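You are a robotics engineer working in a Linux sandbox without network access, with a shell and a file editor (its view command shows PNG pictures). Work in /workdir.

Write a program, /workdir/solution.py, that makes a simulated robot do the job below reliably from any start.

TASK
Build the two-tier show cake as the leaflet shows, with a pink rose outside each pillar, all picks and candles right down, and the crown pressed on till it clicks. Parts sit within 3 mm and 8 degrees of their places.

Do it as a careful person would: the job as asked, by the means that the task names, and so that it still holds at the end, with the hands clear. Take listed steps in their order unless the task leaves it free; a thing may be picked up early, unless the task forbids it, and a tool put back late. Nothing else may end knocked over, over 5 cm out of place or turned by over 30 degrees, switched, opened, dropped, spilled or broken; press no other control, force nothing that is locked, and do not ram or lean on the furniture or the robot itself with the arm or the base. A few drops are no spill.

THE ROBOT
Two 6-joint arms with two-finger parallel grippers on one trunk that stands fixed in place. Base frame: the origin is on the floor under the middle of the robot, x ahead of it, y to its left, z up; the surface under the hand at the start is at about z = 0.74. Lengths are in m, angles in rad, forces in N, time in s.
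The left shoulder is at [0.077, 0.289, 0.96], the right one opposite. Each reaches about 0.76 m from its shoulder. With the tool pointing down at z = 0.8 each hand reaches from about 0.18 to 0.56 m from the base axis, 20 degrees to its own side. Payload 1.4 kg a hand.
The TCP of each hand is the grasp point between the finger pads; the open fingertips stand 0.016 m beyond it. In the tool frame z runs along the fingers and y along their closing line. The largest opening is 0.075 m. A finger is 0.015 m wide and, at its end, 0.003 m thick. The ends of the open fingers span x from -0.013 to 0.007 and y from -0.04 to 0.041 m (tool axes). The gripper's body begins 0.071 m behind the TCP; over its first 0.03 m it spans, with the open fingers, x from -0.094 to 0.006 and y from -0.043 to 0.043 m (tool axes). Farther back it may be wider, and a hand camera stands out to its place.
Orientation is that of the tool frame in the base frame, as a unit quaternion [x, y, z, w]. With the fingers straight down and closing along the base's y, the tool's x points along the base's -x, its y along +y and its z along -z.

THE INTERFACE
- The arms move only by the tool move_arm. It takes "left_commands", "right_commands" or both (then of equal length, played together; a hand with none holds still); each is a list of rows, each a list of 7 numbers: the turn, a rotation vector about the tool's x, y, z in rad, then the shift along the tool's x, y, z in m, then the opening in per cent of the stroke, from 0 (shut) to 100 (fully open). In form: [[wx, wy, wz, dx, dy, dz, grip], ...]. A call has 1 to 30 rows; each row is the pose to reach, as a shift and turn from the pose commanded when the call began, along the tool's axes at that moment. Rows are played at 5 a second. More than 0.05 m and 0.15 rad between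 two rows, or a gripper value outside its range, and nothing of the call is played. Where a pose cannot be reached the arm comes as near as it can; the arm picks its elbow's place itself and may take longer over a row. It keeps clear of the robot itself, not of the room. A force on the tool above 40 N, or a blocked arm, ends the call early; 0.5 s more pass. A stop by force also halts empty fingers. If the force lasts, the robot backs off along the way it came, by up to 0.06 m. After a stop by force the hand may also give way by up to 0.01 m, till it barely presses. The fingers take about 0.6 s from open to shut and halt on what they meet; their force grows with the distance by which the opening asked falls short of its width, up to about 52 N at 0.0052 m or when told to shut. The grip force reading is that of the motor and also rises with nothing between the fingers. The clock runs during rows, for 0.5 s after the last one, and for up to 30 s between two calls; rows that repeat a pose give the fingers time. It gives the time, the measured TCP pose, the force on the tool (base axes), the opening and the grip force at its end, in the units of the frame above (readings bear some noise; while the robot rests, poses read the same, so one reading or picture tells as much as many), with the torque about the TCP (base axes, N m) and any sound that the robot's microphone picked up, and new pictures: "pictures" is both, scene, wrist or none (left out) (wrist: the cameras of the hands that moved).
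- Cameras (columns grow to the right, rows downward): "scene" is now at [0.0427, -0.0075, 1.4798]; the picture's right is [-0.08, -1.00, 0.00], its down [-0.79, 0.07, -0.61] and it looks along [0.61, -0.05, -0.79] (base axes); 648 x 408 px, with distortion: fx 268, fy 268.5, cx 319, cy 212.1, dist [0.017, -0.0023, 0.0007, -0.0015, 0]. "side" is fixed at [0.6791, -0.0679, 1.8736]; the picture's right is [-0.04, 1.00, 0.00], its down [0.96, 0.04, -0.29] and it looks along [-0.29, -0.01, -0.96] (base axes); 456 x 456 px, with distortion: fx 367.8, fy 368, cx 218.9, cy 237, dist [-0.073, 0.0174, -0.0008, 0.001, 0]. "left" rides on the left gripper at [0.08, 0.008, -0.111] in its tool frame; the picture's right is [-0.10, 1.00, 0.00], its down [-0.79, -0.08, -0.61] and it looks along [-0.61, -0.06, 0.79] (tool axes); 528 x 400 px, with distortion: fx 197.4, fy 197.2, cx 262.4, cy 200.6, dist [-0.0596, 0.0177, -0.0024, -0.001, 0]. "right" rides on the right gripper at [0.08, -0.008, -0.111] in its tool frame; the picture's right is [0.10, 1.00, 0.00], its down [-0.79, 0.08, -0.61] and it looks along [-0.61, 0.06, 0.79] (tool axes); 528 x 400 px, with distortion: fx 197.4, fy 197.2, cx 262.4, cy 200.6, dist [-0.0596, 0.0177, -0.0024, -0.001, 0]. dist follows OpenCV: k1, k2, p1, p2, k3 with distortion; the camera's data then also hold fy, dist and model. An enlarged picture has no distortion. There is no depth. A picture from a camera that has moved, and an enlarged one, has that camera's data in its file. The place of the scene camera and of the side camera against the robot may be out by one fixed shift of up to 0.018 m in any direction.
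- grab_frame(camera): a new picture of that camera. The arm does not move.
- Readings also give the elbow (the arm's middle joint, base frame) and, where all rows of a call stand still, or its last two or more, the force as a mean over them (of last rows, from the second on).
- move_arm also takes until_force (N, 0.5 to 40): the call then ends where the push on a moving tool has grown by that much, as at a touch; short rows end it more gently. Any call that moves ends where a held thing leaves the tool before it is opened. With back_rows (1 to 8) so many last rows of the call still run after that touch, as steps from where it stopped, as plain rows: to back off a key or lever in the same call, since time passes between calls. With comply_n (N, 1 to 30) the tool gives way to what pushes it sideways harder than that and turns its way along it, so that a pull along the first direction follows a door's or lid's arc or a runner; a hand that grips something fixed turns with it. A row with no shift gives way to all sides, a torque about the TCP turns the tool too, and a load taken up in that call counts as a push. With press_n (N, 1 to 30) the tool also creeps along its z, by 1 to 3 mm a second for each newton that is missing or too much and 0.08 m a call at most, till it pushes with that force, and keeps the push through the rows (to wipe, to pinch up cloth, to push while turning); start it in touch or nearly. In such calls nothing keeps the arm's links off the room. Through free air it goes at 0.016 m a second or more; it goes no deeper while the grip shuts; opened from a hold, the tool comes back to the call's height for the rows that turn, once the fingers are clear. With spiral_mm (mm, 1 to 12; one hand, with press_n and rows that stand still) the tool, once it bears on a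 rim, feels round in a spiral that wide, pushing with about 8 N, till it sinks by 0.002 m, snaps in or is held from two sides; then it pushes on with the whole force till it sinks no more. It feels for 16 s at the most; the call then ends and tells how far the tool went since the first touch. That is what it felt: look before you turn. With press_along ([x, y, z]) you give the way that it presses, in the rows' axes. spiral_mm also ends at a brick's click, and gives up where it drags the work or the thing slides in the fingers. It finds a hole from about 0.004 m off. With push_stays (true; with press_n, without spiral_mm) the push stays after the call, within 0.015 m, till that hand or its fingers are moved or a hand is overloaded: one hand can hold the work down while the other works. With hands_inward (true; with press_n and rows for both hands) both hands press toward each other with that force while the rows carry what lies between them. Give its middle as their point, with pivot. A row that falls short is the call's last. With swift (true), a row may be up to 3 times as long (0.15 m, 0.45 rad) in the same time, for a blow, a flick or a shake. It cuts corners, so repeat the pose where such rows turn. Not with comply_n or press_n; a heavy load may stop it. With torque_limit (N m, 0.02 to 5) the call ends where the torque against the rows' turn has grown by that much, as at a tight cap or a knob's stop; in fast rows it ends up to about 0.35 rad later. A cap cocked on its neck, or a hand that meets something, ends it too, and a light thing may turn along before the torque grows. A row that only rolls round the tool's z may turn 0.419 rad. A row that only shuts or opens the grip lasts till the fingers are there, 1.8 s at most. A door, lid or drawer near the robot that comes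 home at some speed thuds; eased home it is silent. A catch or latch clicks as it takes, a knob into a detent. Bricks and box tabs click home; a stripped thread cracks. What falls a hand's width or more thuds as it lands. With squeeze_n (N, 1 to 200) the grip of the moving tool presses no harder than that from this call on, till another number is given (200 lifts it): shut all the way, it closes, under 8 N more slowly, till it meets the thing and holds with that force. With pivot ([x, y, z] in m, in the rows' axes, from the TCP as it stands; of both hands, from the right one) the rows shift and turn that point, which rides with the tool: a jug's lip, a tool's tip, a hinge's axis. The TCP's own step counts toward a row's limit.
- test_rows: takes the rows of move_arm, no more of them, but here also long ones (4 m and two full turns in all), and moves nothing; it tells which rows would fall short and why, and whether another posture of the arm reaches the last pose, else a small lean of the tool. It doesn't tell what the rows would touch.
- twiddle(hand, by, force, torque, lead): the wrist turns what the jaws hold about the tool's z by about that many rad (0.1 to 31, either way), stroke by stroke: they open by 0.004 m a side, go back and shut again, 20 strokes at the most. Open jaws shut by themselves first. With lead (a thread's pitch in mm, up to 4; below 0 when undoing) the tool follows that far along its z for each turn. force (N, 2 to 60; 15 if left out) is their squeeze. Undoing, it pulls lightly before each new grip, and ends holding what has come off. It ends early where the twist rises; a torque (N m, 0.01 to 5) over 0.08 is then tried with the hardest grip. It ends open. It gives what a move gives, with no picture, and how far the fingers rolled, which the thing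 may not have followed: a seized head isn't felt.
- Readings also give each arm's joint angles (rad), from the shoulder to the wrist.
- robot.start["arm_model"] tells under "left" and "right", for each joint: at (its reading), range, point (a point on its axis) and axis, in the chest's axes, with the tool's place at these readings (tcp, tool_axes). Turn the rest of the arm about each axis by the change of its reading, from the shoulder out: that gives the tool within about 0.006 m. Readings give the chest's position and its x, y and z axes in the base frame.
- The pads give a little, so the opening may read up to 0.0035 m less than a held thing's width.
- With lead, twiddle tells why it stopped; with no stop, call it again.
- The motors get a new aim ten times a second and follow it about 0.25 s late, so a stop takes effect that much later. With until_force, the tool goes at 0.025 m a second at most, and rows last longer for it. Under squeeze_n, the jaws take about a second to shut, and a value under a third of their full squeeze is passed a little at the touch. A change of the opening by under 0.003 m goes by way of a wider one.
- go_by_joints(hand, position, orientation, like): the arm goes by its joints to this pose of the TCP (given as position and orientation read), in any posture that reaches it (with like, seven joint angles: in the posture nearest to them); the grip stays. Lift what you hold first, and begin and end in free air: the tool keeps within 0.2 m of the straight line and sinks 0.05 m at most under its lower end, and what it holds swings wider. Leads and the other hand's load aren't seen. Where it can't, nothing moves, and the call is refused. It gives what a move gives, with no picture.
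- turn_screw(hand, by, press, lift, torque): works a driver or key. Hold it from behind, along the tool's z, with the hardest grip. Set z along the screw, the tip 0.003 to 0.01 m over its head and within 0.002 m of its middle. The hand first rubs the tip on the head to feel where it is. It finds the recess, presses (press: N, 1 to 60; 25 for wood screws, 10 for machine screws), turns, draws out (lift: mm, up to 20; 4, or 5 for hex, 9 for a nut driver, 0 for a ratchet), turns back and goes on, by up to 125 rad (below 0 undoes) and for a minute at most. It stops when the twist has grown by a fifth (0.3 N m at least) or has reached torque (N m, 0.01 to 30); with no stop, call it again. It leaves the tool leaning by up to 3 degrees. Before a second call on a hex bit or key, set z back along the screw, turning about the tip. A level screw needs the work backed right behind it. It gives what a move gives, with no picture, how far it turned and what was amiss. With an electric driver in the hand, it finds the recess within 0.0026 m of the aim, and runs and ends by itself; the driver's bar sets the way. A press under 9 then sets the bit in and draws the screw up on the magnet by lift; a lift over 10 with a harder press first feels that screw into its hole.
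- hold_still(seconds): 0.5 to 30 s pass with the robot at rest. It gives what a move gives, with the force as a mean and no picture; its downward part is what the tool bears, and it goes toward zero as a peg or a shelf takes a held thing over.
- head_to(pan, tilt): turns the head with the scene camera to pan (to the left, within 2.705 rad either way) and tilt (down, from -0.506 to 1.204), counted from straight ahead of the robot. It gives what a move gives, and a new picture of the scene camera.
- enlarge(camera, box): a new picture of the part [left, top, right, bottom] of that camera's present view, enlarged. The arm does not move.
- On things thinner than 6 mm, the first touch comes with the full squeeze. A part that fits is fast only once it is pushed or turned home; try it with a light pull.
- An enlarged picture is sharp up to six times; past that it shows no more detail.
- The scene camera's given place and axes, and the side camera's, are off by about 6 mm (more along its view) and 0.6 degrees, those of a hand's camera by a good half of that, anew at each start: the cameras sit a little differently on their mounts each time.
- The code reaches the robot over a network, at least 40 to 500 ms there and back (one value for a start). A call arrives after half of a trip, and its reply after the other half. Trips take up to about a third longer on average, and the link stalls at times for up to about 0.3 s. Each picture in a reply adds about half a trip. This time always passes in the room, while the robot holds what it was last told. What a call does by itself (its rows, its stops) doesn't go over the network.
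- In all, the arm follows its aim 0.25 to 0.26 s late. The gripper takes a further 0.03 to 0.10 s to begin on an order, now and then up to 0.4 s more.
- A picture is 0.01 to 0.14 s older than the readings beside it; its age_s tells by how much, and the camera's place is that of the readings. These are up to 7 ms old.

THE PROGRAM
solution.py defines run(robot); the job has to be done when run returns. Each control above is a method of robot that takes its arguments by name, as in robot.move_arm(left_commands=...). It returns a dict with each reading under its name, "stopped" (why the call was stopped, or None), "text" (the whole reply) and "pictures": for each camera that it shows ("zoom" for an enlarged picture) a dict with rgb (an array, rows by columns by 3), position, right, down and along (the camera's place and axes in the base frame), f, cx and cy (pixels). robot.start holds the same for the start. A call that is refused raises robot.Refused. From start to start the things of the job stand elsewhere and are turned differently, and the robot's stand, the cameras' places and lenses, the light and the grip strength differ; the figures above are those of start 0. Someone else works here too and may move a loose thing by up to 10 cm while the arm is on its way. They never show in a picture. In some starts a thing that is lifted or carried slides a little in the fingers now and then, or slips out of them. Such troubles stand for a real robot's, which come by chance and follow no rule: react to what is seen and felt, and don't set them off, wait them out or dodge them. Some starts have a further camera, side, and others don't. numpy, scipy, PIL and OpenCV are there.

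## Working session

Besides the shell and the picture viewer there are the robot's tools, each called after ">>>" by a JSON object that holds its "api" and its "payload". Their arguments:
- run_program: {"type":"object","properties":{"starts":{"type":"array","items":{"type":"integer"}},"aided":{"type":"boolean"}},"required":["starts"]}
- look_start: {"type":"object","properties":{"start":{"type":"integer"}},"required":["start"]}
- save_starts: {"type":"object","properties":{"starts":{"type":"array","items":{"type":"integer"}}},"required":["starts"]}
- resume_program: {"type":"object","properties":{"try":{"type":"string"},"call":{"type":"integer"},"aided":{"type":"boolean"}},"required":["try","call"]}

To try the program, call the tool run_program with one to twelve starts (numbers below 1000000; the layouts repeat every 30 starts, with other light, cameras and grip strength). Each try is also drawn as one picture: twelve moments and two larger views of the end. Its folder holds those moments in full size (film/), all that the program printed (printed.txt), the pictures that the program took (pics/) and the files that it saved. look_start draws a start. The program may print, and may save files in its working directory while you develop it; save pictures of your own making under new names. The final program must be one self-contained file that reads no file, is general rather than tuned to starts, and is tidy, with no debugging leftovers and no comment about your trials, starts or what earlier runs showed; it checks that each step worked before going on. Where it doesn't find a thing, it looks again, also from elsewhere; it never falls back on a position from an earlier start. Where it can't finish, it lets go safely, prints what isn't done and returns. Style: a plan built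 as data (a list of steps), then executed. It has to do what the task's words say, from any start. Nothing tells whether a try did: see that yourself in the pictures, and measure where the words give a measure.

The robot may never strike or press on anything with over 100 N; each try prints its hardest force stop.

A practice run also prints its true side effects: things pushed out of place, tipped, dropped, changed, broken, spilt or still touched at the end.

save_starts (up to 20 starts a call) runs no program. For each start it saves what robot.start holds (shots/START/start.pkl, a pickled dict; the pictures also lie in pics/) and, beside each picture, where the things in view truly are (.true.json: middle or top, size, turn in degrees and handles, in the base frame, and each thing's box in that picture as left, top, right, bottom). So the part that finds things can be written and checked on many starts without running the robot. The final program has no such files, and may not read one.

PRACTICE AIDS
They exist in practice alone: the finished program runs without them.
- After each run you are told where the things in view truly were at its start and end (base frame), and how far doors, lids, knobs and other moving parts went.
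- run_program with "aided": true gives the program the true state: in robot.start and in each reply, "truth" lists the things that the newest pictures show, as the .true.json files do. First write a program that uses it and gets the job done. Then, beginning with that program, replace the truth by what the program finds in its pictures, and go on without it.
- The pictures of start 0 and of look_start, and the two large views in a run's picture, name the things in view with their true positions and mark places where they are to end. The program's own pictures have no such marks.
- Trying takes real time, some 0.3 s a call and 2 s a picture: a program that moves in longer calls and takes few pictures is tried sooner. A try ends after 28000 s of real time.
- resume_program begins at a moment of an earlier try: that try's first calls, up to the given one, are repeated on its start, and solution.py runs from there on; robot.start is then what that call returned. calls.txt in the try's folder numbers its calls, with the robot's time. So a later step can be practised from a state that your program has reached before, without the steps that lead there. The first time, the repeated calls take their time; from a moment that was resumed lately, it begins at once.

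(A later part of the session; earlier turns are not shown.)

View /workdir/tmp/a.png

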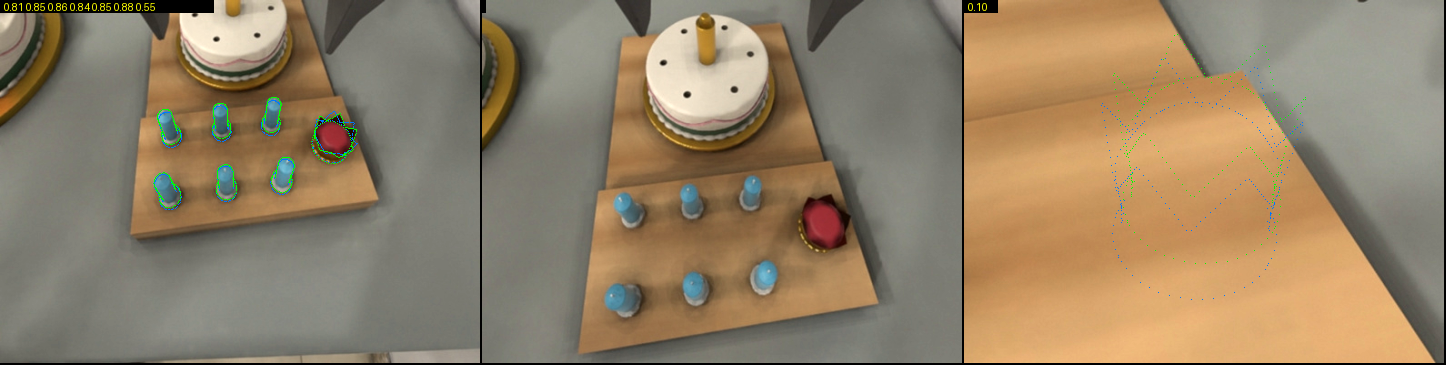

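```bash
cd /workdir; wc -l src/*.py; cat mk.sh; cat src/z_hook.py; cat tmp/g.sh; ls runs | tail -20
```

```text
  236 src/a_base.py
  327 src/b_parts.py
  221 src/c_arm.py
  554 src/d_job.py
   79 src/z_hook.py
 1417 total
#!/bin/bash
cd /workdir; cat src/a_base.py src/b_parts.py src/c_arm.py src/d_job.py > final.py; cat final.py src/z_hook.py $1 > solution.py; python3 -c "import ast;ast.parse(open('solution.py').read())"


# ======== development hook (not part of the final program)
import pickle as _pk, traceback as _tb, sys as _sys, time as _time, base64 as _b64, zlib as _z
np.set_printoptions(precision=4, suppress=True, linewidth=200)
_LOG = []; _STATE = None; _STEP = [0]; _SKIP = ()
class _Robot:
    def __init__(s, r): s.r = r; s.start = r.start; s.Refused = r.Refused; s.now = 0; s.n = 0; s.truth = None; s.last = r.start
    def __getattr__(s, k):
        f = getattr(s.r, k)
        def g(**kw):
            r = f(**kw); s.n += 1; s.now = r.get('time', s.now) or s.now; s.truth = r.get('truth', s.truth)
            extra = [l for l in r['text'].split('\n') if not l.startswith(('left_', 'right_', 'chest', 'head', 'time', 'left joints', 'right joints'))]
            if k in ('move_arm', 'hold_still', 'go_by_joints'):
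                s.last = r
                _LOG.append(dict(tag='move', n=s.n, kw=kw, r={a: b for a, b in r.items() if a != 'pictures'}))
                if extra or r['stopped']: print('   !!', s.n, s.now, r['stopped'], extra)
            if k == 'test_rows' and 'fall short' in r['text']: print('   test', r['text'][:110].replace('\n', ' '))
            if k == 'enlarge' and kw['camera'] == 'scene':
                _LOG.append(dict(tag='scene', n=s.n, view=_pack(View.of(r['pictures']['zoom'])), truth=r.get('truth')))
            return r
        return g
def _pack(v): return dict(png=cv2.imencode('.jpg', v.rgb, [cv2.IMWRITE_JPEG_QUALITY, 95, cv2.IMWRITE_JPEG_SAMPLING_FACTOR, cv2.IMWRITE_JPEG_SAMPLING_FACTOR_444])[1], f=v.f, c=v.centre, p=v.camera.p, R=v.camera.R, white=v.white)
_look = Arm.look
def _look2(s, *a, **k):
    v = _look(s, *a, **k); f = _sys._getframe(1)
    while f.f_code.co_name in ('measure', 'in_hand'): f = f.f_back
    _LOG.append(dict(tag=f.f_code.co_name, n=s.robot.n, hand=s.hand, view=_pack(v), tool=(s.tool.p, s.tool.R), q=s.q, aim=s.aim, width=s.width, truth=s.robot.truth, fits=[]))
    return v
Arm.look = _look2
_fit = Fit.__init__
def _fit2(s, view, part, guess, spread, low=-1.0):
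    _fit(s, view, part, guess, spread, low)
    for e in _LOG[::-1]:
        if 'view' in e and np.array_equal(e['view']['c'], view.centre):
            e.setdefault('fits', []).append(dict(part=part.name, guess=(guess.p, guess.R), spread=spread, low=low, pose=(s.full.p, s.full.R), share=s.share)); e['view']['white'] = view.white; break
Fit.__init__ = _fit2
def _flat(o):
    if isinstance(o, Part): return ('@part', o.name)
    if isinstance(o, _Robot): return ('@robot',)
    if isinstance(o, View): o = replace(o, rgb=np.zeros(o.rgb.shape, np.uint8))
    if isinstance(o, (Job, Arm, Tier, Chain, Pose, View)): return ('@obj', type(o).__name__, {k: _flat(v) for k, v in vars(o).items() if k != 'heard'})
    if isinstance(o, dict): return ('@dict', [(_flat(k), _flat(v)) for k, v in o.items()])
    if isinstance(o, list): return [_flat(v) for v in o]
    return o
def _unflat(o, r):
    if isinstance(o, list): return [_unflat(v, r) for v in o]
    if not (isinstance(o, tuple) and o and isinstance(o[0], str)): return o
    if o[0] == '@part': return {p.name: p for p in globals().values() if isinstance(p, Part)}[o[1]]
    if o[0] == '@robot': return r
    if o[0] == '@dict': return {_unflat(k, r): _unflat(v, r) for k, v in o[1]}
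    x = object.__new__(globals()[o[1]]); x.__dict__.update({k: _unflat(v, r) for k, v in o[2].items()})
    if o[1] == 'Arm': x.heard = ''
    return x
def log(tag, **k): _LOG.append(dict(tag=tag, **k))
def checkpoint(job):
    _LOG.append(dict(tag='state', n=job.robot.n, step=_STEP[0], state=_z.compress(_pk.dumps(_flat(job)))))
_run = run
def run(robot):
    global PLAN, Job
    r = _Robot(robot); t0 = _time.process_time()
    def wrapped(k, f):
        def g(job, *a):
            _STEP[0] = k; checkpoint(job); print('==', PLAN0[k][0], r.n, r.now); return f(job, *a)
        return g
    PLAN0 = list(PLAN); first = 0
    if _STATE:
        first, r.n, blob = _STATE
        job = _unflat(_pk.loads(_z.decompress(_b64.b64decode(blob))), r)
        Job.__init__ = lambda s, robot: s.__dict__.update(job.__dict__)
    PLAN = [(n, wrapped(k, f), a) for k, (n, f, a) in enumerate(PLAN0) if k >= first and n not in _SKIP]
    try: _run(r)
    except Exception as e:
        print('CRASH', r.n, r.now, repr(e), [(f.name, f.lineno) for f in _tb.extract_tb(e.__traceback__)[2:]])
        try: r.grab_frame(camera='left'); r.grab_frame(camera='right'); r.grab_frame(camera='scene')
        except Exception: pass
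    finally:
        _pk.dump(_LOG, open('log.pkl', 'wb')); print('cpu', round(_time.process_time() - t0))

#!/bin/bash
# g.sh RUN pattern : grep all starts of a run
for d in /workdir/runs/$1*; do echo "## $(basename $d)"; grep -E "$2" $d/printed.txt | cut -c1-${3:-150}; done
021_start1
021_start13
022_start2
022_start3
022_start4
022_start5
022_start6
022_start8
023_start10
023_start11
023_start12
023_start14
023_start15
023_start16
023_start17
023_start2
023_start3
023_start5
023_start8
023_start9
```

```bash
cd /workdir; cat src/a_base.py
```

```text
"""Builds the two-tier show cake: pillars, roses, upper tier, candles and crown.

Each arm is first calibrated on the holes of the lower tier. Every part is then
found with the hand's camera, measured again in the fingers over its place,
lowered and checked where it sits. Lengths are in metres, profiles in millimetres.
"""
from dataclasses import dataclass, field, replace
from itertools import islice

import cv2
import numpy as np
from scipy.optimize import least_squares
from scipy.spatial.transform import Rotation

UP = np.array([0.0, 0.0, 1.0])
TABLE = 0.74
RACK_FLOOR = TABLE + 0.008


class Trouble(Exception):
    """A step did not work."""


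# ---------------------------------------------------------------- geometry

def spin(vector):
    return cv2.Rodrigues(np.asarray(vector, float).reshape(3, 1))[0]


def unspin(matrix):
    return Rotation.from_matrix(matrix).as_rotvec()


def unit(vector):
    return np.asarray(vector, float) / np.linalg.norm(vector)


def flat(vector):
    return np.asarray(vector) * [1, 1, 0]


def apart(a, b):
    """Distance as seen from above."""
    return np.linalg.norm(flat(np.asarray(a) - b), axis=-1)


def heading(vector):
    return np.arctan2(vector[1], vector[0])


def wrap(angle, period=2 * np.pi):
    return (angle + period / 2) % period - period / 2


def ring(radius, count):
    angles = np.arange(count) * 2 * np.pi / count
    return radius * np.c_[np.cos(angles), np.sin(angles), 0 * angles]


def facing(yaw, lean):
    """Tool axes with the fingers down, then leaning by lean toward yaw."""
    return spin(UP * yaw) @ spin([0, np.pi - lean, 0])


def swing(start, end):
    """The shortest turn from one direction to another."""
    axis = np.cross(start, end)
    return spin(axis / (np.linalg.norm(axis) + 1e-12) * np.arctan2(np.linalg.norm(axis), start @ end))


@dataclass(frozen=True)
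class Pose:
    p: np.ndarray
    R: np.ndarray = field(default_factory=lambda: np.eye(3))

    def __matmul__(self, other):
        if isinstance(other, Pose):
            return Pose(self.p + self.R @ other.p, self.R @ other.R)
        return self.p + np.asarray(other) @ self.R.T

    def __add__(self, shift):
        return Pose(self.p + shift, self.R)

    def inverse(self):
        return Pose(-self.p @ self.R, self.R.T)

    def turned(self, turn, about):
        return Pose(about + turn @ (self.p - about), turn @ self.R)

    @property
    def axis(self):
        return self.R[:, 2]

    @property
    def tilt(self):
        return np.arccos(np.clip(self.R[2, 2], -1, 1))

    @property
    def yaw(self):
        return heading(self.R[:, 0])


def level(place, z, yaw):
    return Pose(flat(place) + UP * z, spin(UP * yaw))


class Chain:
    """An arm's six joints as the motors read them."""

    JOINTS = [0, 1, 3, 4, 5, 6]

    def __init__(self, start, hand):
        model, chest = start["arm_model"][hand], np.array(start["chest position"])
        self.rest, self.limits, points, axes = (
            np.array(model[key], float)[self.JOINTS] for key in ("at", "range", "point", "axis"))
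        self.points = points + chest
        self.axes = axes / np.linalg.norm(axes, axis=1)[:, None]
        self.tool = Pose(model["tcp"] + chest, Rotation.from_matrix(np.array(model["tool_axes"]).T).as_matrix())

    def walk(self, q):
        turn, shift, axes, points = np.eye(3), np.zeros(3), [], []
        for axis, point, angle in zip(self.axes, self.points, q - self.rest):
            axes.append(turn @ axis)
            points.append(turn @ point + shift)
            step = spin(axis * angle)
            shift, turn = shift + turn @ (point - step @ point), turn @ step
        return Pose(shift, turn) @ self.tool, np.array(axes), np.array(points)

    def pose(self, q):
        return self.walk(q)[0]

    def solve(self, goal, q, margin=0.02):
        """Joint angles near q that reach the goal, or None."""
        scale = np.array([1, 1, 1, 0.2, 0.2, 0.2])
        for _ in range(40):
            here, axes, points = self.walk(q)
            error = scale * np.r_[goal.p - here.p, unspin(goal.R @ here.R.T)]
            if np.linalg.norm(error) < 1e-5:
                return q
            J = scale[:, None] * np.vstack([np.cross(axes, here.p - points).T, axes.T])
            step = np.linalg.solve(J.T @ J + 1e-5 * np.eye(6), J.T @ error)
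            step *= min(1, 0.4 / np.abs(step).max())
            q = np.clip(q + step, self.limits[:, 0] + margin, self.limits[:, 1] - margin)
        return None

    def load(self, q):
        """Rough torque of the arm's own weight on each joint."""
        tool, axes, at = self.walk(q)
        mass = np.array([0, 1.0, 0.9, 0.4, 0.4, 0.8])
        middle = np.array([at[0], (at[1] + at[2]) / 2, (at[2] + at[3]) / 2, at[4], at[5], tool @ [-0.044, 0, -0.09]])
        return np.array([axes[j] @ np.cross(mass[j:] @ (middle[j:] - at[j]), -9.81 * UP) for j in range(6)])


# ---------------------------------------------------------------- pictures

HUES = {"pink": (318, 358, 0.3), "red": (335, 365, 0.6), "yellow": (41, 64, 0.5), "gold": (25, 60, 0.5),
        "blue": (182, 215, 0.35), "wood": (12, 38, 0.25)}


@dataclass(frozen=True)
class View:
    """A picture free of distortion, the camera's pose and the colour that white has in it."""
    rgb: np.ndarray
    f: float
    centre: np.ndarray
    camera: Pose
    white: np.ndarray

    @staticmethod
    def of(picture, white=np.ones(3)):
        axes = Rotation.from_matrix(np.array([picture[key] for key in ("right", "down", "along")]).T).as_matrix()
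        return View(picture["rgb"], picture["f"], np.array([picture["cx"], picture["cy"]]),
                    Pose(np.array(picture["position"], float), axes), white)

    def project(self, points):
        local = (np.asarray(points) - self.camera.p) @ self.camera.R
        return local[..., :2] / np.maximum(local[..., 2:], 1e-3) * self.f + self.centre

    def on_level(self, pixels, z):
        plane = (np.asarray(pixels, float) - self.centre) / self.f
        rays = np.concatenate([plane, np.ones(plane.shape[:-1] + (1,))], -1) @ self.camera.R.T
        return self.camera.p + rays * (z - self.camera.p[2]) / np.minimum(rays[..., 2:], -1e-3)

    def scale(self, point):
        """Pixels to the metre at a point."""
        return self.f / max((point - self.camera.p) @ self.camera.axis, 0.02)

    def shows(self, points, border=0):
        pixels = self.project(points)
        return ((pixels >= border) & (pixels < np.array(self.rgb.shape[1::-1]) - border)).all(-1)

    def sample(self, image, points):
        pixels = self.project(points).reshape(1, -1, 2).astype(np.float32)
        return cv2.remap(image, pixels, None, cv2.INTER_LINEAR)[0]

    def box(self, points, pad):
        pixels, size = self.project(points).reshape(-1, 2), np.array(self.rgb.shape[1::-1])
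        low = np.clip(pixels.min(0) - pad, 0, size - 40)
        return [int(edge) for edge in (*low, *np.clip(pixels.max(0) + pad, low + 40, size))]

    def discs(self, pose, centres, radii):
        """Middles and areas, in the picture, of discs in the xy plane of a pose."""
        corners = self.project(pose @ (centres[:, None] + radii[:, None, None] * ring(1, 12)))
        after = np.roll(corners, -1, 1)
        cross = corners[..., 0] * after[..., 1] - corners[..., 1] * after[..., 0]
        area = cross.sum(1) + 1e-9
        return ((corners + after) * cross[..., None]).sum(1) / (3 * area[:, None]), np.abs(area) / 1.91

    def colour(self, name):
        """Mask of the pixels of a colour."""
        balanced = cv2.GaussianBlur(self.rgb.astype(np.float32), (0, 0), 1.0) / self.white.astype(np.float32)
        hue, saturation, value = cv2.split(cv2.cvtColor(balanced + 2, cv2.COLOR_RGB2HSV))
        if name == "white":
            return ((saturation < 0.25) & (value > 55)).astype(np.uint8)
        low, high, least = HUES[name]
        return (((hue - low) % 360 < high - low) & (saturation > least) & (value > 14)).astype(np.uint8)

    def dark_spots(self):
        """Column, row and area of each dark ellipse on a light ground."""
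        grey = cv2.GaussianBlur(self.rgb.astype(np.float32).mean(2), (0, 0), 0.6)
        ground = cv2.morphologyEx(cv2.GaussianBlur(grey, (0, 0), 1), cv2.MORPH_CLOSE, np.ones((61, 61), np.uint8))
        spots = []
        for pixels in blobs((grey < 0.68 * ground) & (ground > 50), least=8):
            ellipse = 4 * np.pi * np.sqrt(np.linalg.det(np.cov(pixels.T) + np.eye(2) / 12))
            if abs(len(pixels) / ellipse - 1) < 0.03 + 1 / len(pixels):
                spots.append([*pixels.mean(0), len(pixels)])
        return np.array(spots).reshape(-1, 3)


def blobs(mask, least):
    """The pixels of each patch of a mask that has at least so many."""
    count, labels, stats, _ = cv2.connectedComponentsWithStats(mask.astype(np.uint8))
    for label in range(1, count):
        x, y, width, height, area = stats[label]
        if area >= least:
            yield np.argwhere(labels[y:y + height, x:x + width] == label)[:, ::-1] + [x, y]
```

```bash
cd /workdir; cat src/b_parts.py
```

```text
# ---------------------------------------------------------------- the parts

@dataclass(frozen=True)
class Part:
    """A turned part. Its origin is its foot; heights count from there."""
    name: str
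    profile: tuple          # (height, radius) in mm
    head: tuple = ()        # the rough profile of a top that is told by its colour alone
    colour: str = "white"
    pick: float = 0.0       # length that goes into a hole
    hold: float = 0.0       # height at which the fingers take it
    width: float = 0.0      # its width there
    smooth: float = 1.0     # height up to which the profile is exact
    squeeze: float = 20.0
    stored: float = RACK_FLOOR
    jags: tuple = ()        # (height, radius) of the valleys and the tips of a ring of six points

    @property
    def length(self):
        return max(height for height, _ in self.profile + self.head + self.jags) / 1000

    @property
    def radius(self):
        return max(radius for _, radius in self.profile + self.head + self.jags) / 1000

    def hull(self, low=0.0):
        """Points round what there is of it above a height."""
        return np.vstack([ring(radius / 1000, 12) + UP * max(height / 1000, low)
                          for height, radius in self.profile + self.head + self.jags])


PILLAR = Part("pillar", ((0, 0), (0, 0.8), (10, 5.3), (28, 5.3), (28, 11), (32, 11), (34, 8.5), (60, 8), (63, 11),
                         (74, 11), (74, 0)), pick=0.028, hold=0.066, width=0.022)
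PINK = Part("pink rose", ((0, 0), (0, 0.8), (9, 4), (28, 4), (28, 10), (30, 14), (31, 14), (31, 0)),
            ((31, 0), (31, 10.5), (36, 13.5), (42, 16.5), (44, 16), (48, 12), (51, 5), (51, 0)),
            "pink", pick=0.028, hold=0.044, width=0.03, smooth=0.0275)
YELLOW = replace(PINK, name="yellow rose", colour="yellow")
CANDLE = Part("candle", ((0, 0), (0, 0.9), (6.6, 3), (17.6, 3), (17.6, 5), (20.5, 5.2), (20.5, 8), (24.3, 8), (24.3, 5.6),
                         (58, 5.6), (61, 1.7), (61, 0)), colour="blue", pick=0.018, hold=0.048, width=0.011)
CROWN = Part("crown", ((0.7, 0), (0.7, 13.9), (1.2, 14.8), (2.2, 15.1), (3.1, 14.7), (3.5, 13.5), (8.3, 13.5), (12.4, 14.1),
                       (16.6, 14.8), (21.6, 11.8), (23.4, 10), (23.8, 0)), colour="red", hold=0.017, width=0.028,
             squeeze=200, stored=RACK_FLOOR + 0.018, jags=((16.6, 15.5), (29, 17.6)))
POST = Part("post", ((0, 0), (0, 7.7), (49.7, 7.85), (50, 7.5), (50, 4.3), (56.6, 4.3), (58, 3.3), (58, 0)),
            colour="gold", hold=0.03, width=0.016, squeeze=200, stored=RACK_FLOOR + 0.054)
PLATE = Part("plate", ((0, 0), (0, 66), (3, 66), (3, 57), (40, 57), (46, 54), (46, 0)))
STUD = 0.008                                        # length of the post's top that goes into the crown
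PEGS = ring(0.042, 6) @ spin(UP * np.pi / 6).T      # between the candle holes; every second one is there
PEG = 0.008                                         # length of a peg under the plate


class Tier:
    """A tier's pose (the middle of its top), its holes and the parts that stand in them."""

    def __init__(self, name, holes, radii, period, radius, level):
        self.name, self.holes, self.radii, self.period = name, holes, np.array(radii), period
        self.radius, self.level = radius, level
        self.pose = None
        self.parts = {}

    @property
    def empty(self):
        return [hole for hole in range(len(self.holes)) if hole not in self.parts]

    def seat(self, hole, part):
        """Where the foot of a part is when it is right down in a hole."""
        return self.pose @ (self.holes[hole] - UP * part.pick)

    def around(self):
        return np.vstack([self.pose @ ring(self.radius, 12), self.pose.p + UP * 0.05])


# ---------------------------------------------------------------- finding things

def outline(profile, eye, jags=()):
    """Points and steps along the outline of a turned shape, in its own frame, as seen from eye."""
    height, radius = np.array(profile, float).T / 1000
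    run = np.r_[0, np.cumsum(np.hypot(np.diff(height), np.diff(radius)))]
    at = np.unique(np.r_[run, np.arange(0, run[-1], 0.001)].round(5))
    mesh = np.interp(at, run, radius)[:, None, None] * ring(1, 48) + np.interp(at, run, height)[:, None, None] * UP
    beside = np.roll(mesh, -1, 1)
    front = (np.cross(beside[1:] - mesh[:-1], mesh[1:] - beside[:-1]) * (eye - mesh[:-1])).sum(2) > 0
    level, upright = front[1:] != front[:-1], front != np.roll(front, 1, 1)
    start = np.vstack([mesh[1:-1][level], mesh[:-1][upright]])
    end = np.vstack([beside[1:-1][level], mesh[1:][upright]])
    if jags:
        corners = np.array([(place * jag[1] + UP * jag[0]) / 1000 for place, jag in zip(ring(1, 12), jags * 6)])
        zigzag = np.linspace(corners, np.roll(corners, -1, 0), 13)
        start, end = np.vstack([start, *zigzag[:-1]]), np.vstack([end, *zigzag[1:]])
    middle = (start + end) / 2
    sight = middle + np.linspace(0.002, 0.03, 15)[:, None, None] * unit(eye)
    seen = (apart(sight, 0) > np.interp(sight[..., 2], height, radius, left=0, right=0) - 0.0003).all(0)
    return middle[seen], (end - start)[seen]


def edge_field(image, blur):
    """Direction and clearness of the edges in an image, with faint ones raised to the level of strong ones."""
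    image = cv2.GaussianBlur(image, (0, 0), blur)
    gx, gy = (np.atleast_3d(cv2.Sobel(image, -1, *way, scale=0.31 * np.hypot(blur, 1))) for way in ((1, 0), (0, 1)))
    xx, yy, xy = (gx * gx).mean(2), (gy * gy).mean(2), (gx * gy).mean(2)
    peak = cv2.dilate(xx + yy, np.ones((2 * int(2 * blur) + 3,) * 2, np.uint8))
    return np.dstack([xx - yy, 2 * xy, xx + yy]) / (peak + 0.04 ** 2)[..., None]


class Outline:
    """The outline that a part at a pose has in a view, and how well edges of the picture bear it out."""

    def __init__(self, view, part, pose, low):
        eye = pose.inverse() @ view.camera.p
        points, steps = outline(part.profile, eye, part.jags)
        keep = (points[:, 2] > low) & (points[:, 2] < part.smooth)
        points, steps = points[keep], steps[keep]
        if part.head:
            points, steps = map(np.vstack, zip((points, steps), outline(part.head, eye)))
        self.points, self.ragged = points, np.arange(len(points)) >= keep.sum()
        along = view.project(pose @ (points + steps)) - view.project(pose @ points)
        length = np.linalg.norm(along, axis=1) + 1e-9
        self.across = along[:, ::-1] * [1, -1] / length[:, None]
        self.share = length * np.where(self.ragged, 0.3, 1)
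        self.share /= self.share.sum()

    def match(self, fields, pixels):
        """For each row of pixels, one for each point: from 0 (no edge along the outline) to 1."""
        edges = np.zeros(pixels.shape[:2] + (3,), np.float32)
        for image, chosen in zip(fields, (~self.ragged, self.ragged)):
            if chosen.any():
                edges[:, chosen] = cv2.remap(image, pixels[:, chosen].astype(np.float32), None, cv2.INTER_LINEAR)
        angle = 2 * np.arctan2(self.across[:, 1], self.across[:, 0])
        return np.maximum(2 * (edges[..., 0] * np.cos(angle) + edges[..., 1] * np.sin(angle)) - edges[..., 2], 0)


class Fit:
    """Finds the pose near a guess at which a part's outline lies on edges, and the share of it that does.

    spread is how far the guess may be out: shifts along its three axes, then tilts about
    the first two through the place where the part is held. The part is hidden below low.
    """

    PRIOR = np.array([1, 1, 1, 1, 1, 0.1])

    def __init__(self, view, part, guess, spread, low=-1.0):
        self.view, self.part, self.guess, self.low = view, part, guess, low
        self.spread = np.r_[spread, np.radians(5 if part.jags else 0)]
        self.pivot, self.scale = UP * part.hold, view.scale(guess.p)
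        coarse, fine = self.fields(max(0.0006, self.spread[:3].max() / 7)), self.fields(0.00012)
        starts = [x for yaw in (range(-5, 6, 2) if part.jags else [0]) for x in self.search(coarse, yaw)]
        results = [self.snap(fine, self.snap(fine, x, 0.0012)[0], 0.0006) for x in starts]
        x, _ = max(results, key=lambda result: result[1] - 0.004 * result[0][:5] @ result[0][:5])
        x, self.share = self.snap(fine, x, 0.0005)
        self.pose = self.placed(np.r_[x[:5], 0]); self.full = self.placed(x)

    def fields(self, blur):
        light = np.log(self.view.rgb.astype(np.float32) + 12)
        paint = cv2.morphologyEx(self.view.colour(self.part.colour), cv2.MORPH_CLOSE, np.ones((5, 5), np.uint8))
        return (edge_field(light, max(1.0, blur * self.scale)),
                edge_field(paint.astype(np.float32), max(1.0, max(blur, 0.0008) * self.scale)))

    def placed(self, x):
        turn = Rotation.from_euler("XYZ", x[3:] * self.spread[3:]).as_matrix()
        return self.guess @ Pose(x[:3] * self.spread[:3] + self.pivot - turn @ self.pivot, turn)

    def pixels(self, xs, points):
        turns = Rotation.from_euler("XYZ", xs[:, 3:] * self.spread[3:]).as_matrix()
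        moved = (points - self.pivot) @ turns.transpose(0, 2, 1) + self.pivot + xs[:, None, :3] * self.spread[:3]
        return self.view.project(self.guess @ moved)

    def search(self, fields, yaw):
        """A few distinct starting points, by trying many at random."""
        random, middle = np.random.default_rng(0), np.r_[np.zeros(5), yaw]
        line = Outline(self.view, self.part, self.placed(middle), self.low)
        xs = middle + random.normal(0, [1.3] * 5 + [0.6], (4000, 6))
        for step in (0.3, 0.15, 0.08, 0.04):
            score = line.match(fields, self.pixels(xs, line.points)) @ line.share - 0.003 * (xs[:, :5] ** 2).sum(1)
            order = np.argsort(-score)[:400]
            marks, starts = self.pixels(xs[order], line.points[::10]) / self.scale, [0]
            for k in range(1, len(order)):
                if len(starts) < 4 and np.abs(marks[starts] - marks[k]).max((1, 2)).min() > 0.0015:
                    starts.append(k)
            best = xs[order[starts]]
            xs = np.vstack([best, np.repeat(best, 150, 0) + random.normal(0, step, (150 * len(best), 6))])
        return best

    def snap(self, fields, x, reach):
        """Draws the outline to the nearest edges within reach."""
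        line = Outline(self.view, self.part, self.placed(x), self.low)
        start, way = self.pixels(x[None], line.points)[0], np.linspace(-1, 1, 31)[:, None]
        steps = way * np.where(line.ragged, 0.0025, reach) * self.scale
        match = line.match(fields, start + steps[..., None] * line.across)
        peak = (match * (1 - 0.3 * way ** 2)).argmax(0).clip(1, 29)
        before, top, after = (match[peak + k, np.arange(len(peak))] for k in (-1, 0, 1))
        found = (peak - 15 + np.clip((after - before) / (4 * top - 2 * before - 2 * after + 1e-6), -1, 1)) * steps[16]
        noise = np.where(line.ragged, 0.0006 * self.scale, max(0.00013 * self.scale, 0.5))

        def misses(y):
            return (((self.pixels(y[None], line.points)[0] - start) * line.across).sum(1) - found) / noise

        def cost(y):
            return np.r_[np.sqrt(20 * line.share * top) * np.arctan(misses(y) / 2) * 2, y * self.PRIOR]

        x = least_squares(cost, x, method="lm", ftol=1e-4).x
        return x, line.share @ (np.minimum(top * 2, 1) * np.exp(-(misses(x) / 2.5) ** 2))


def fit_holes(view, tier, guess, spread):
    """The pose near guess that puts a tier's empty holes on dark spots, and the holes that it does.

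    spread is how far the guess may be out: three shifts, then three turns about its middle.
    """
    spots, holes, spread = view.dark_spots(), np.array(tier.empty), np.array(spread, float)
    x, seen = np.zeros(6), []

    def placed(y):
        return Pose(guess.p + y[:3] * spread[:3], spin(y[3:] * spread[3:]) @ guess.R)

    for reach in (0.012, 0.007, 0.004, 0.002) if len(spots) and len(holes) else ():
        middles, areas = view.discs(placed(x), tier.holes[holes], tier.radii[holes])
        gaps = np.linalg.norm(middles[:, None] - spots[:, :2], axis=2)
        gaps[np.abs(np.log(areas[:, None] / spots[:, 2])) > 0.7] = np.inf
        paired = gaps.min(1) < reach * view.scale(guess.p)
        seen, targets = holes[paired], spots[gaps.argmin(1)[paired], :2]
        if not len(seen):
            break
        x = least_squares(lambda y: np.r_[(view.discs(placed(y), tier.holes[seen], tier.radii[seen])[0]
                                           - targets).ravel() / 0.2, y], x, method="lm").x
    return placed(x), [int(hole) for hole in seen]


def spot_parts(view, part, foot):
    """Rough places of all that looks like this part standing with its foot at a height."""
    mask, shape = view.colour(part.colour), part.hull(part.pick)
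    if part.colour == "white":
        racks = np.zeros_like(mask)
        for pixels in blobs(view.colour("wood"), least=mask.size / 100):
            cv2.fillConvexPoly(racks, cv2.convexHull(pixels.astype(np.int32)), 1)
        mask &= cv2.erode(racks, np.ones((5, 5), np.uint8))
    mask = cv2.morphologyEx(cv2.morphologyEx(mask, cv2.MORPH_CLOSE, np.ones((3, 3), np.uint8)),
                            cv2.MORPH_OPEN, np.ones((3, 3), np.uint8))
    places = []
    for pixels in blobs(mask, least=25):
        place = view.on_level(pixels.mean(0), foot + part.hold) - UP * part.hold
        share = len(pixels) / cv2.contourArea(cv2.convexHull(view.project(place + shape).astype(np.float32)))
        if part.colour == "white":
            ground = view.on_level(pixels, foot + part.pick)
            nearest = ground[apart(ground, view.camera.p).argmin()]
            place = nearest + part.radius * unit(flat(nearest - view.camera.p)) - UP * part.pick
        if 0.25 < share < 1.3 and view.shows(place + shape).all():
            places.append(place)
    return places


def match_pattern(view, tier):
    """Poses of a level tier that explain most dark spots and coloured parts, anywhere in the view."""
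    spots = view.dark_spots()
    marks = view.on_level(spots[:, :2], tier.level)
    _, areas = view.discs(Pose(np.zeros(3)), marks, np.full(len(marks), tier.radii.mean()))
    found = [(mark, None) for mark in marks[np.abs(np.log(spots[:, 2] / areas)) < 0.9]]
    for part in set(tier.parts.values()) - {PILLAR}:
        found += [(place, part) for place in spot_parts(view, part, tier.level - part.pick)]
    if len(found) < 3:
        return []
    seen, model = np.array([place[:2] for place, _ in found]) @ [1, 1j], tier.holes[:, :2] @ [1, 1j]
    alike = np.array([[tier.parts.get(hole) == part for _, part in found] for hole in range(len(model))])
    hole, mark = np.nonzero(alike)
    one, other = np.triu_indices(len(hole), 1)
    span = model[hole[one]] - model[hole[other]]
    turn = (seen[mark[one]] - seen[mark[other]]) / (span + 1e-9)
    usable = (np.abs(span) > 0.035) & (np.abs(np.abs(turn) - 1) < 0.15)
    turn = turn[usable]
    centre = seen[mark[one[usable]]] - turn * model[hole[one[usable]]]
    gaps = np.where(alike, np.abs((centre[:, None] + turn[:, None] * model)[..., None] - seen), 1).min(2)
    score = np.exp(-(gaps / 0.006) ** 2).sum(1)
    poses = []
    for k in np.argsort(-score):
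        if score[k] < max(2.7, 0.4 * len(model), score.max() - 0.8):
            break
        yaw = np.angle(turn[k])
        if all(abs(wrap(yaw - pose.yaw)) > 0.2 for pose in poses):
            poses.append(Pose(np.array([centre[k].real, centre[k].imag, tier.level]), spin(UP * yaw)))
    return poses


def sight_tier(view, tier, guess):
    """A tier's pose in the frame of a camera whose own pose may be some degrees out, or None."""
    best, most = None, 5
    for pitch in (0, -0.06, 0.06, -0.12, 0.12):
        tilted = replace(view, camera=view.camera @ Pose(np.zeros(3), spin([pitch, 0, 0])))
        for pose in match_pattern(tilted, tier)[:1]:
            turn = wrap(pose.yaw - guess.yaw, tier.period)
            pose, seen = fit_holes(tilted, tier, Pose(pose.p, spin(UP * turn) @ guess.R), [0.02] * 3 + [0.1] * 3)
            if len(seen) > most:
                best, most = tilted.camera.inverse() @ pose, len(seen)
    return best


def evidence(view, tier, pose, seen):
    """The share of a tier's holes and coloured parts, of those in view, that show where a pose has them."""
    masks = {part: view.colour(part.colour) for part in set(tier.parts.values()) - {PILLAR}}
    marks = [hole in seen for hole in tier.empty if view.shows(pose @ tier.holes[hole], 6)]
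    for hole, part in tier.parts.items():
        head = pose @ (tier.holes[hole] + UP * (part.hold - part.pick))
        if part in masks and view.shows(head, 6):
            marks.append(view.sample(masks[part], head + ring(0.003, 8)).mean() > 0.5)
    return sum(marks) / max(len(marks), 4)


def locate_tier(view, tier):
    """The pose of a tier that stands anywhere in a view, or None."""
    best, most = None, 0.0
    for pose in match_pattern(view, tier):
        pose, seen = fit_holes(view, tier, pose, [0.01, 0.01, 0.001, 0.01, 0.01, 0.1])
        pose, score = level(pose.p, tier.level, pose.yaw), evidence(view, tier, pose, seen)
        if score < 0.65:
            continue
        for hole in (hole for hole, part in tier.parts.items() if part is PILLAR):
            guess = Pose(pose @ (tier.holes[hole] - UP * PILLAR.pick))
            score += Fit(view, PILLAR, guess, [0.002, 0.002, 0.001, 0.005, 0.005], PILLAR.pick).share
        score += 0.02 * (1 + np.cos(pose.yaw - tier.pose.yaw)) if tier.pose else 0
        if score > most:
            best, most = pose, score
    return best


def whiteness(view, tier, pose=None):
    """The colour that a tier's white top has in a view."""
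    colour = np.median(view.sample(view.rgb, (pose or tier.pose) @ ring(tier.radius * 0.55, 40)), 0) + 1.0
    return colour / colour.mean()
```

```bash
cd /workdir; cat src/c_arm.py
```

```text
# ---------------------------------------------------------------- the arms

STROKE = 0.075
GRIP = np.array([0.0, 0.0, 0.006])          # where a part's axis crosses the pads, in the tool's frame
FINGERTIP = np.array([0.005, 0.0012, 0.016])
STIFFNESS = np.array([80, 80, 80, 10, 10, 10])      # of the joints' motors, N m per rad
FINGER = ((0.016, -0.009, 0.002), (0.0, -0.012, 0.004), (-0.015, -0.022, 0.007), (-0.029, -0.036, 0.013),
          (-0.045, -0.055, 0.02), (-0.06, -0.075, 0.027))   # z, the back edge's x, thickness


class Stopped(Trouble):
    """A move was cut short."""


class Arm:
    """One arm, moved and read in true poses: its joints' offsets and sag are found by calibration."""

    def __init__(self, robot, hand):
        self.robot, self.hand, self.side = robot, hand, 1 if hand == "left" else -1
        self.chain = Chain(robot.start, hand)
        self.base = self.chain.points[0]
        self.flaws = np.zeros(13)       # six joint offsets, four joints' give, the camera's turn
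        self.heard = ""
        self.read(robot.start)
        self.aim, self.opening = self.q, self.width
        self.lens = View.of(robot.start["pictures"][hand])
        self.mount = self.chain.pose(self.q).inverse() @ self.lens.camera
        self.lens_shift = np.zeros(3)

    def read(self, reply):
        """The joint angles are refined by the tool's pose, which is read more finely."""
        angles, position, orientation, self.width = (
            reply[self.hand + key] for key in ("_joint angles", "_position", "_orientation", "_gripper_width"))
        coarse = np.array(angles)[Chain.JOINTS]
        fine = self.chain.solve(Pose(np.array(position), Rotation.from_quat(orientation).as_matrix()), coarse, -0.05)
        self.q = coarse if fine is None else fine

    def bend(self, q, flaws):
        return flaws[:6] + np.r_[0, flaws[6:10], 0] * self.chain.load(q)

    def true(self, q, flaws=None):
        return self.chain.pose(q + self.bend(q, self.flaws if flaws is None else flaws))

    def eye(self, flaws=None):
        """The camera's pose in the tool's frame."""
        flaws = self.flaws if flaws is None else flaws
        return Pose(self.mount.p + self.lens_shift, spin(flaws[10:]) @ self.mount.R)

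    @property
    def tool(self):
        return self.true(self.q)

    @property
    def goal(self):
        return self.true(self.aim)

    def azimuth(self, point):
        return heading(point - self.base)

    def outward(self, point):
        return unit(flat(point - self.base))

    def joints(self, pose, near=None):
        q = self.chain.solve(pose, self.aim if near is None else near)
        if q is None:
            raise Trouble("a place is out of reach")
        return q - self.bend(q - self.bend(q, self.flaws), self.flaws)

    def reaches(self, pose, spare=0.006):
        return self.chain.solve(pose + spare * self.outward(pose.p), self.aim, margin=0.08) is not None

    def allows(self, *poses):
        """Whether the robot itself finds these poses in reach and clear of its body."""
        text = self.robot.test_rows(**{self.hand + "_commands": self.rows([self.joints(pose) for pose in poses])})["text"]
        return "fall short" not in text

    def above(self, pose, height):
        """The pose raised to a height, and drawn in as far as that needs."""
        raised = pose + UP * max(0, height - pose.p[2])
        for inward in np.arange(0, 0.15, 0.004):
            if self.reaches(raised + -inward * self.outward(pose.p)):
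                return raised + -inward * self.outward(pose.p)
        raise Trouble("a place is out of reach")

    def shape(self, opening):
        """Points on the fingers and the camera, in the tool's frame."""
        fingers = [[x, side * (opening / 2 + out), z] for z, back, thick in FINGER for side in (-1, 1)
                   for x in np.linspace(back, 0.006, 4) for out in (0, thick)]
        cube = [[x, y, z] for x in (-0.014, 0, 0.014) for y in (-0.014, 0, 0.014) for z in (-0.026, -0.013, 0)]
        return np.vstack([fingers, self.eye() @ cube])

    def rows(self, path):
        start, grip = self.chain.pose(self.aim).inverse(), float(np.clip(100 * self.opening / STROKE, 0, 100))
        poses = [start @ self.chain.pose(q) for q in path]
        return [[*map(float, unspin(pose.R)), *map(float, pose.p), grip] for pose in poses]

    def play(self, path, **options):
        for first in range(0, len(path), 30):
            part = path[first:first + 30]
            reply = self.robot.move_arm(**{self.hand + "_commands": self.rows(part)}, **options)
            self.read(reply)
            self.aim, self.heard = part[-1], self.heard + reply["text"]
            if reply["stopped"] or "out of reach" in reply["text"]:
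                self.aim = self.q
                raise Stopped(reply["stopped"] or "a place is out of reach")

    def line(self, start, pose, step):
        """Joint angles along the straight way from start to a true pose."""
        end = self.joints(pose, start)
        first, last, path = self.chain.pose(start), self.chain.pose(end), [start]
        turn = unspin(last.R @ first.R.T)
        count = int(max(np.linalg.norm(last.p - first.p) / step, np.linalg.norm(turn) / 0.1)) + 1
        for share in np.arange(1, count) / count:
            q = self.chain.solve(Pose(first.p + share * (last.p - first.p), spin(share * turn) @ first.R), path[-1])
            path.append(start + share * (end - start) if q is None else q)
        return path[1:] + [end]

    def sweep(self, start, pose):
        """Joint angles along the way on which all joints turn evenly."""
        end = self.joints(pose, start)
        first, last = self.chain.pose(start), self.chain.pose(end)
        count = int(max(np.linalg.norm(last.p - first.p) / 0.028, np.abs(end - start).max() / 0.09,
                        np.linalg.norm(unspin(last.R @ first.R.T)) / 0.09)) + 1
        return [start + (end - start) * share for share in np.arange(1, count + 1) / count]

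    def go(self, *poses, step=0.02, **options):
        """Goes straight through the poses and comes to rest."""
        path = [self.aim]
        for pose in poses:
            path += self.line(path[-1], pose, step)
        self.play(path[1:] + path[-1:], **options)

    def travel(self, pose, height):
        """Goes to a pose by way of a height."""
        path = self.line(self.aim, self.above(self.goal, height), 0.025) if self.goal.p[2] < height - 0.005 else [self.aim]
        path += self.sweep(path[-1], self.above(pose, height))
        path += self.line(path[-1], pose, 0.012)
        self.play(path + path[-1:] * 2)

    def steer(self, pose, hop=False, step=0.008):
        """Brings the tool to a pose nearby, allowing for how far it trails its command.

        The hop makes it arrive from above, so that the joints' friction is as it was.
        """
        tool, goal = self.tool, self.goal
        target = Pose(goal.p + pose.p - tool.p, pose.R @ tool.R.T @ goal.R)
        self.go(*[self.above(target, target.p[2] + 0.018)] * (2 if hop else 0), target, step=step)

    def levers(self, point):
        """How a point of the tool moves with each joint."""
        tool, axes, at = self.chain.walk(self.q)
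        return np.cross(axes, tool @ point - at)

    def ease(self, end, step):
        """Turns the joints evenly to nearby angles."""
        count = int(np.linalg.norm(self.chain.pose(end).p - self.chain.pose(self.aim).p) / step) + 1
        self.play([self.aim + (end - self.aim) * share for share in np.arange(1, count + 1) / count] + [end])

    def nudge(self, point, shift):
        """Shifts a point of the tool by a few millimetres with shoulder and wrist alone, which do that most finely."""
        end = self.aim.copy()
        end[[1, 3, 4]] += np.linalg.solve(self.levers(point)[[1, 3, 4]].T, shift)
        self.ease(end, 0.003)

    def press(self, point, force):
        """Pushes straight down with a point of the tool, by commanding each joint as far ahead as that takes."""
        self.ease(self.q + self.levers(point) @ (-force * UP) / STIFFNESS, 0.012)

    def set_fingers(self, opening, **options):
        self.opening = opening
        self.play([self.aim] * 4, **options)

    def look(self, points=None, pad=8, box=None):
        """An enlarged picture of these points."""
        box = box or replace(self.lens, camera=self.tool @ self.eye()).box(points, pad)
        view = View.of(self.robot.enlarge(camera=self.hand, box=box)["pictures"]["zoom"], self.lens.white)
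        return replace(view, camera=self.tool @ self.eye())

    def find_fingertips(self):
        """Finds where the camera sits against the open fingers, seen over something white."""
        tips = np.array([FINGERTIP * [1, side, 1] + [0, side * self.width / 2, 0] for side in (-1, 1)])
        view = self.look(self.tool @ tips, pad=22)
        grey = cv2.GaussianBlur(view.rgb.astype(np.float32).mean(2), (0, 0), 0.7)
        scale, found = view.scale(self.tool @ tips[0]), []
        for pixels in blobs(grey < np.percentile(grey, [2, 60]).mean(), least=1000):
            top = pixels[:, 1].min()
            if top > 0 and pixels[:, 1].max() == len(grey) - 1:
                found.append([pixels[pixels[:, 1] < top + 0.0012 * scale, 0].mean(), top - 0.5])
        if len(found) != 2:
            return False
        fit = least_squares(lambda shift: (replace(view, camera=self.eye() + shift).project(tips) - sorted(found)).ravel(),
                            np.zeros(3))
        if np.linalg.norm(fit.x) > 0.015 or np.abs(fit.fun).max() > 0.001 * scale:
            return False
        self.lens_shift = self.lens_shift + fit.x
        return True

    def calibrate(self, sightings, guess):
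        """Fits the flaws to sightings (joint angles, a level tier's pose in the camera's frame) of one tier.

        Returns the tier's pose and each sighting's misfit, in units of what is to be expected.
        """
        spread = np.r_[[0.02] * 6, [0.001] * 4, [0.005] * 3, 0.012, 0.012, 0.1, [0.002] * len(sightings)]
        usual = np.r_[[0] * 6, [0.0012] * 3, [0] * (len(spread) - 9)]

        def tier(x):
            return Pose(guess.p + [x[13], x[14], 0], spin(UP * x[15]) @ guess.R)

        def misfit(y):
            x, errors = usual + y * spread, []
            for (q, seen), play in zip(sightings, x[16:]):
                pose = self.true(q + np.eye(6)[0] * play, x[:13]) @ self.eye(x[:13]) @ seen
                errors += [(pose.p - tier(x).p) / 0.0004, unspin(pose.R @ tier(x).R.T) / 0.0015]
            return np.r_[np.ravel(errors), y]

        fit = least_squares(misfit, np.zeros(len(spread)), method="lm", ftol=1e-4)
        x = usual + fit.x * spread
        self.flaws = x[:13]
        return tier(x), np.sqrt((fit.fun[:6 * len(sightings)].reshape(-1, 6) ** 2).mean(1))
```

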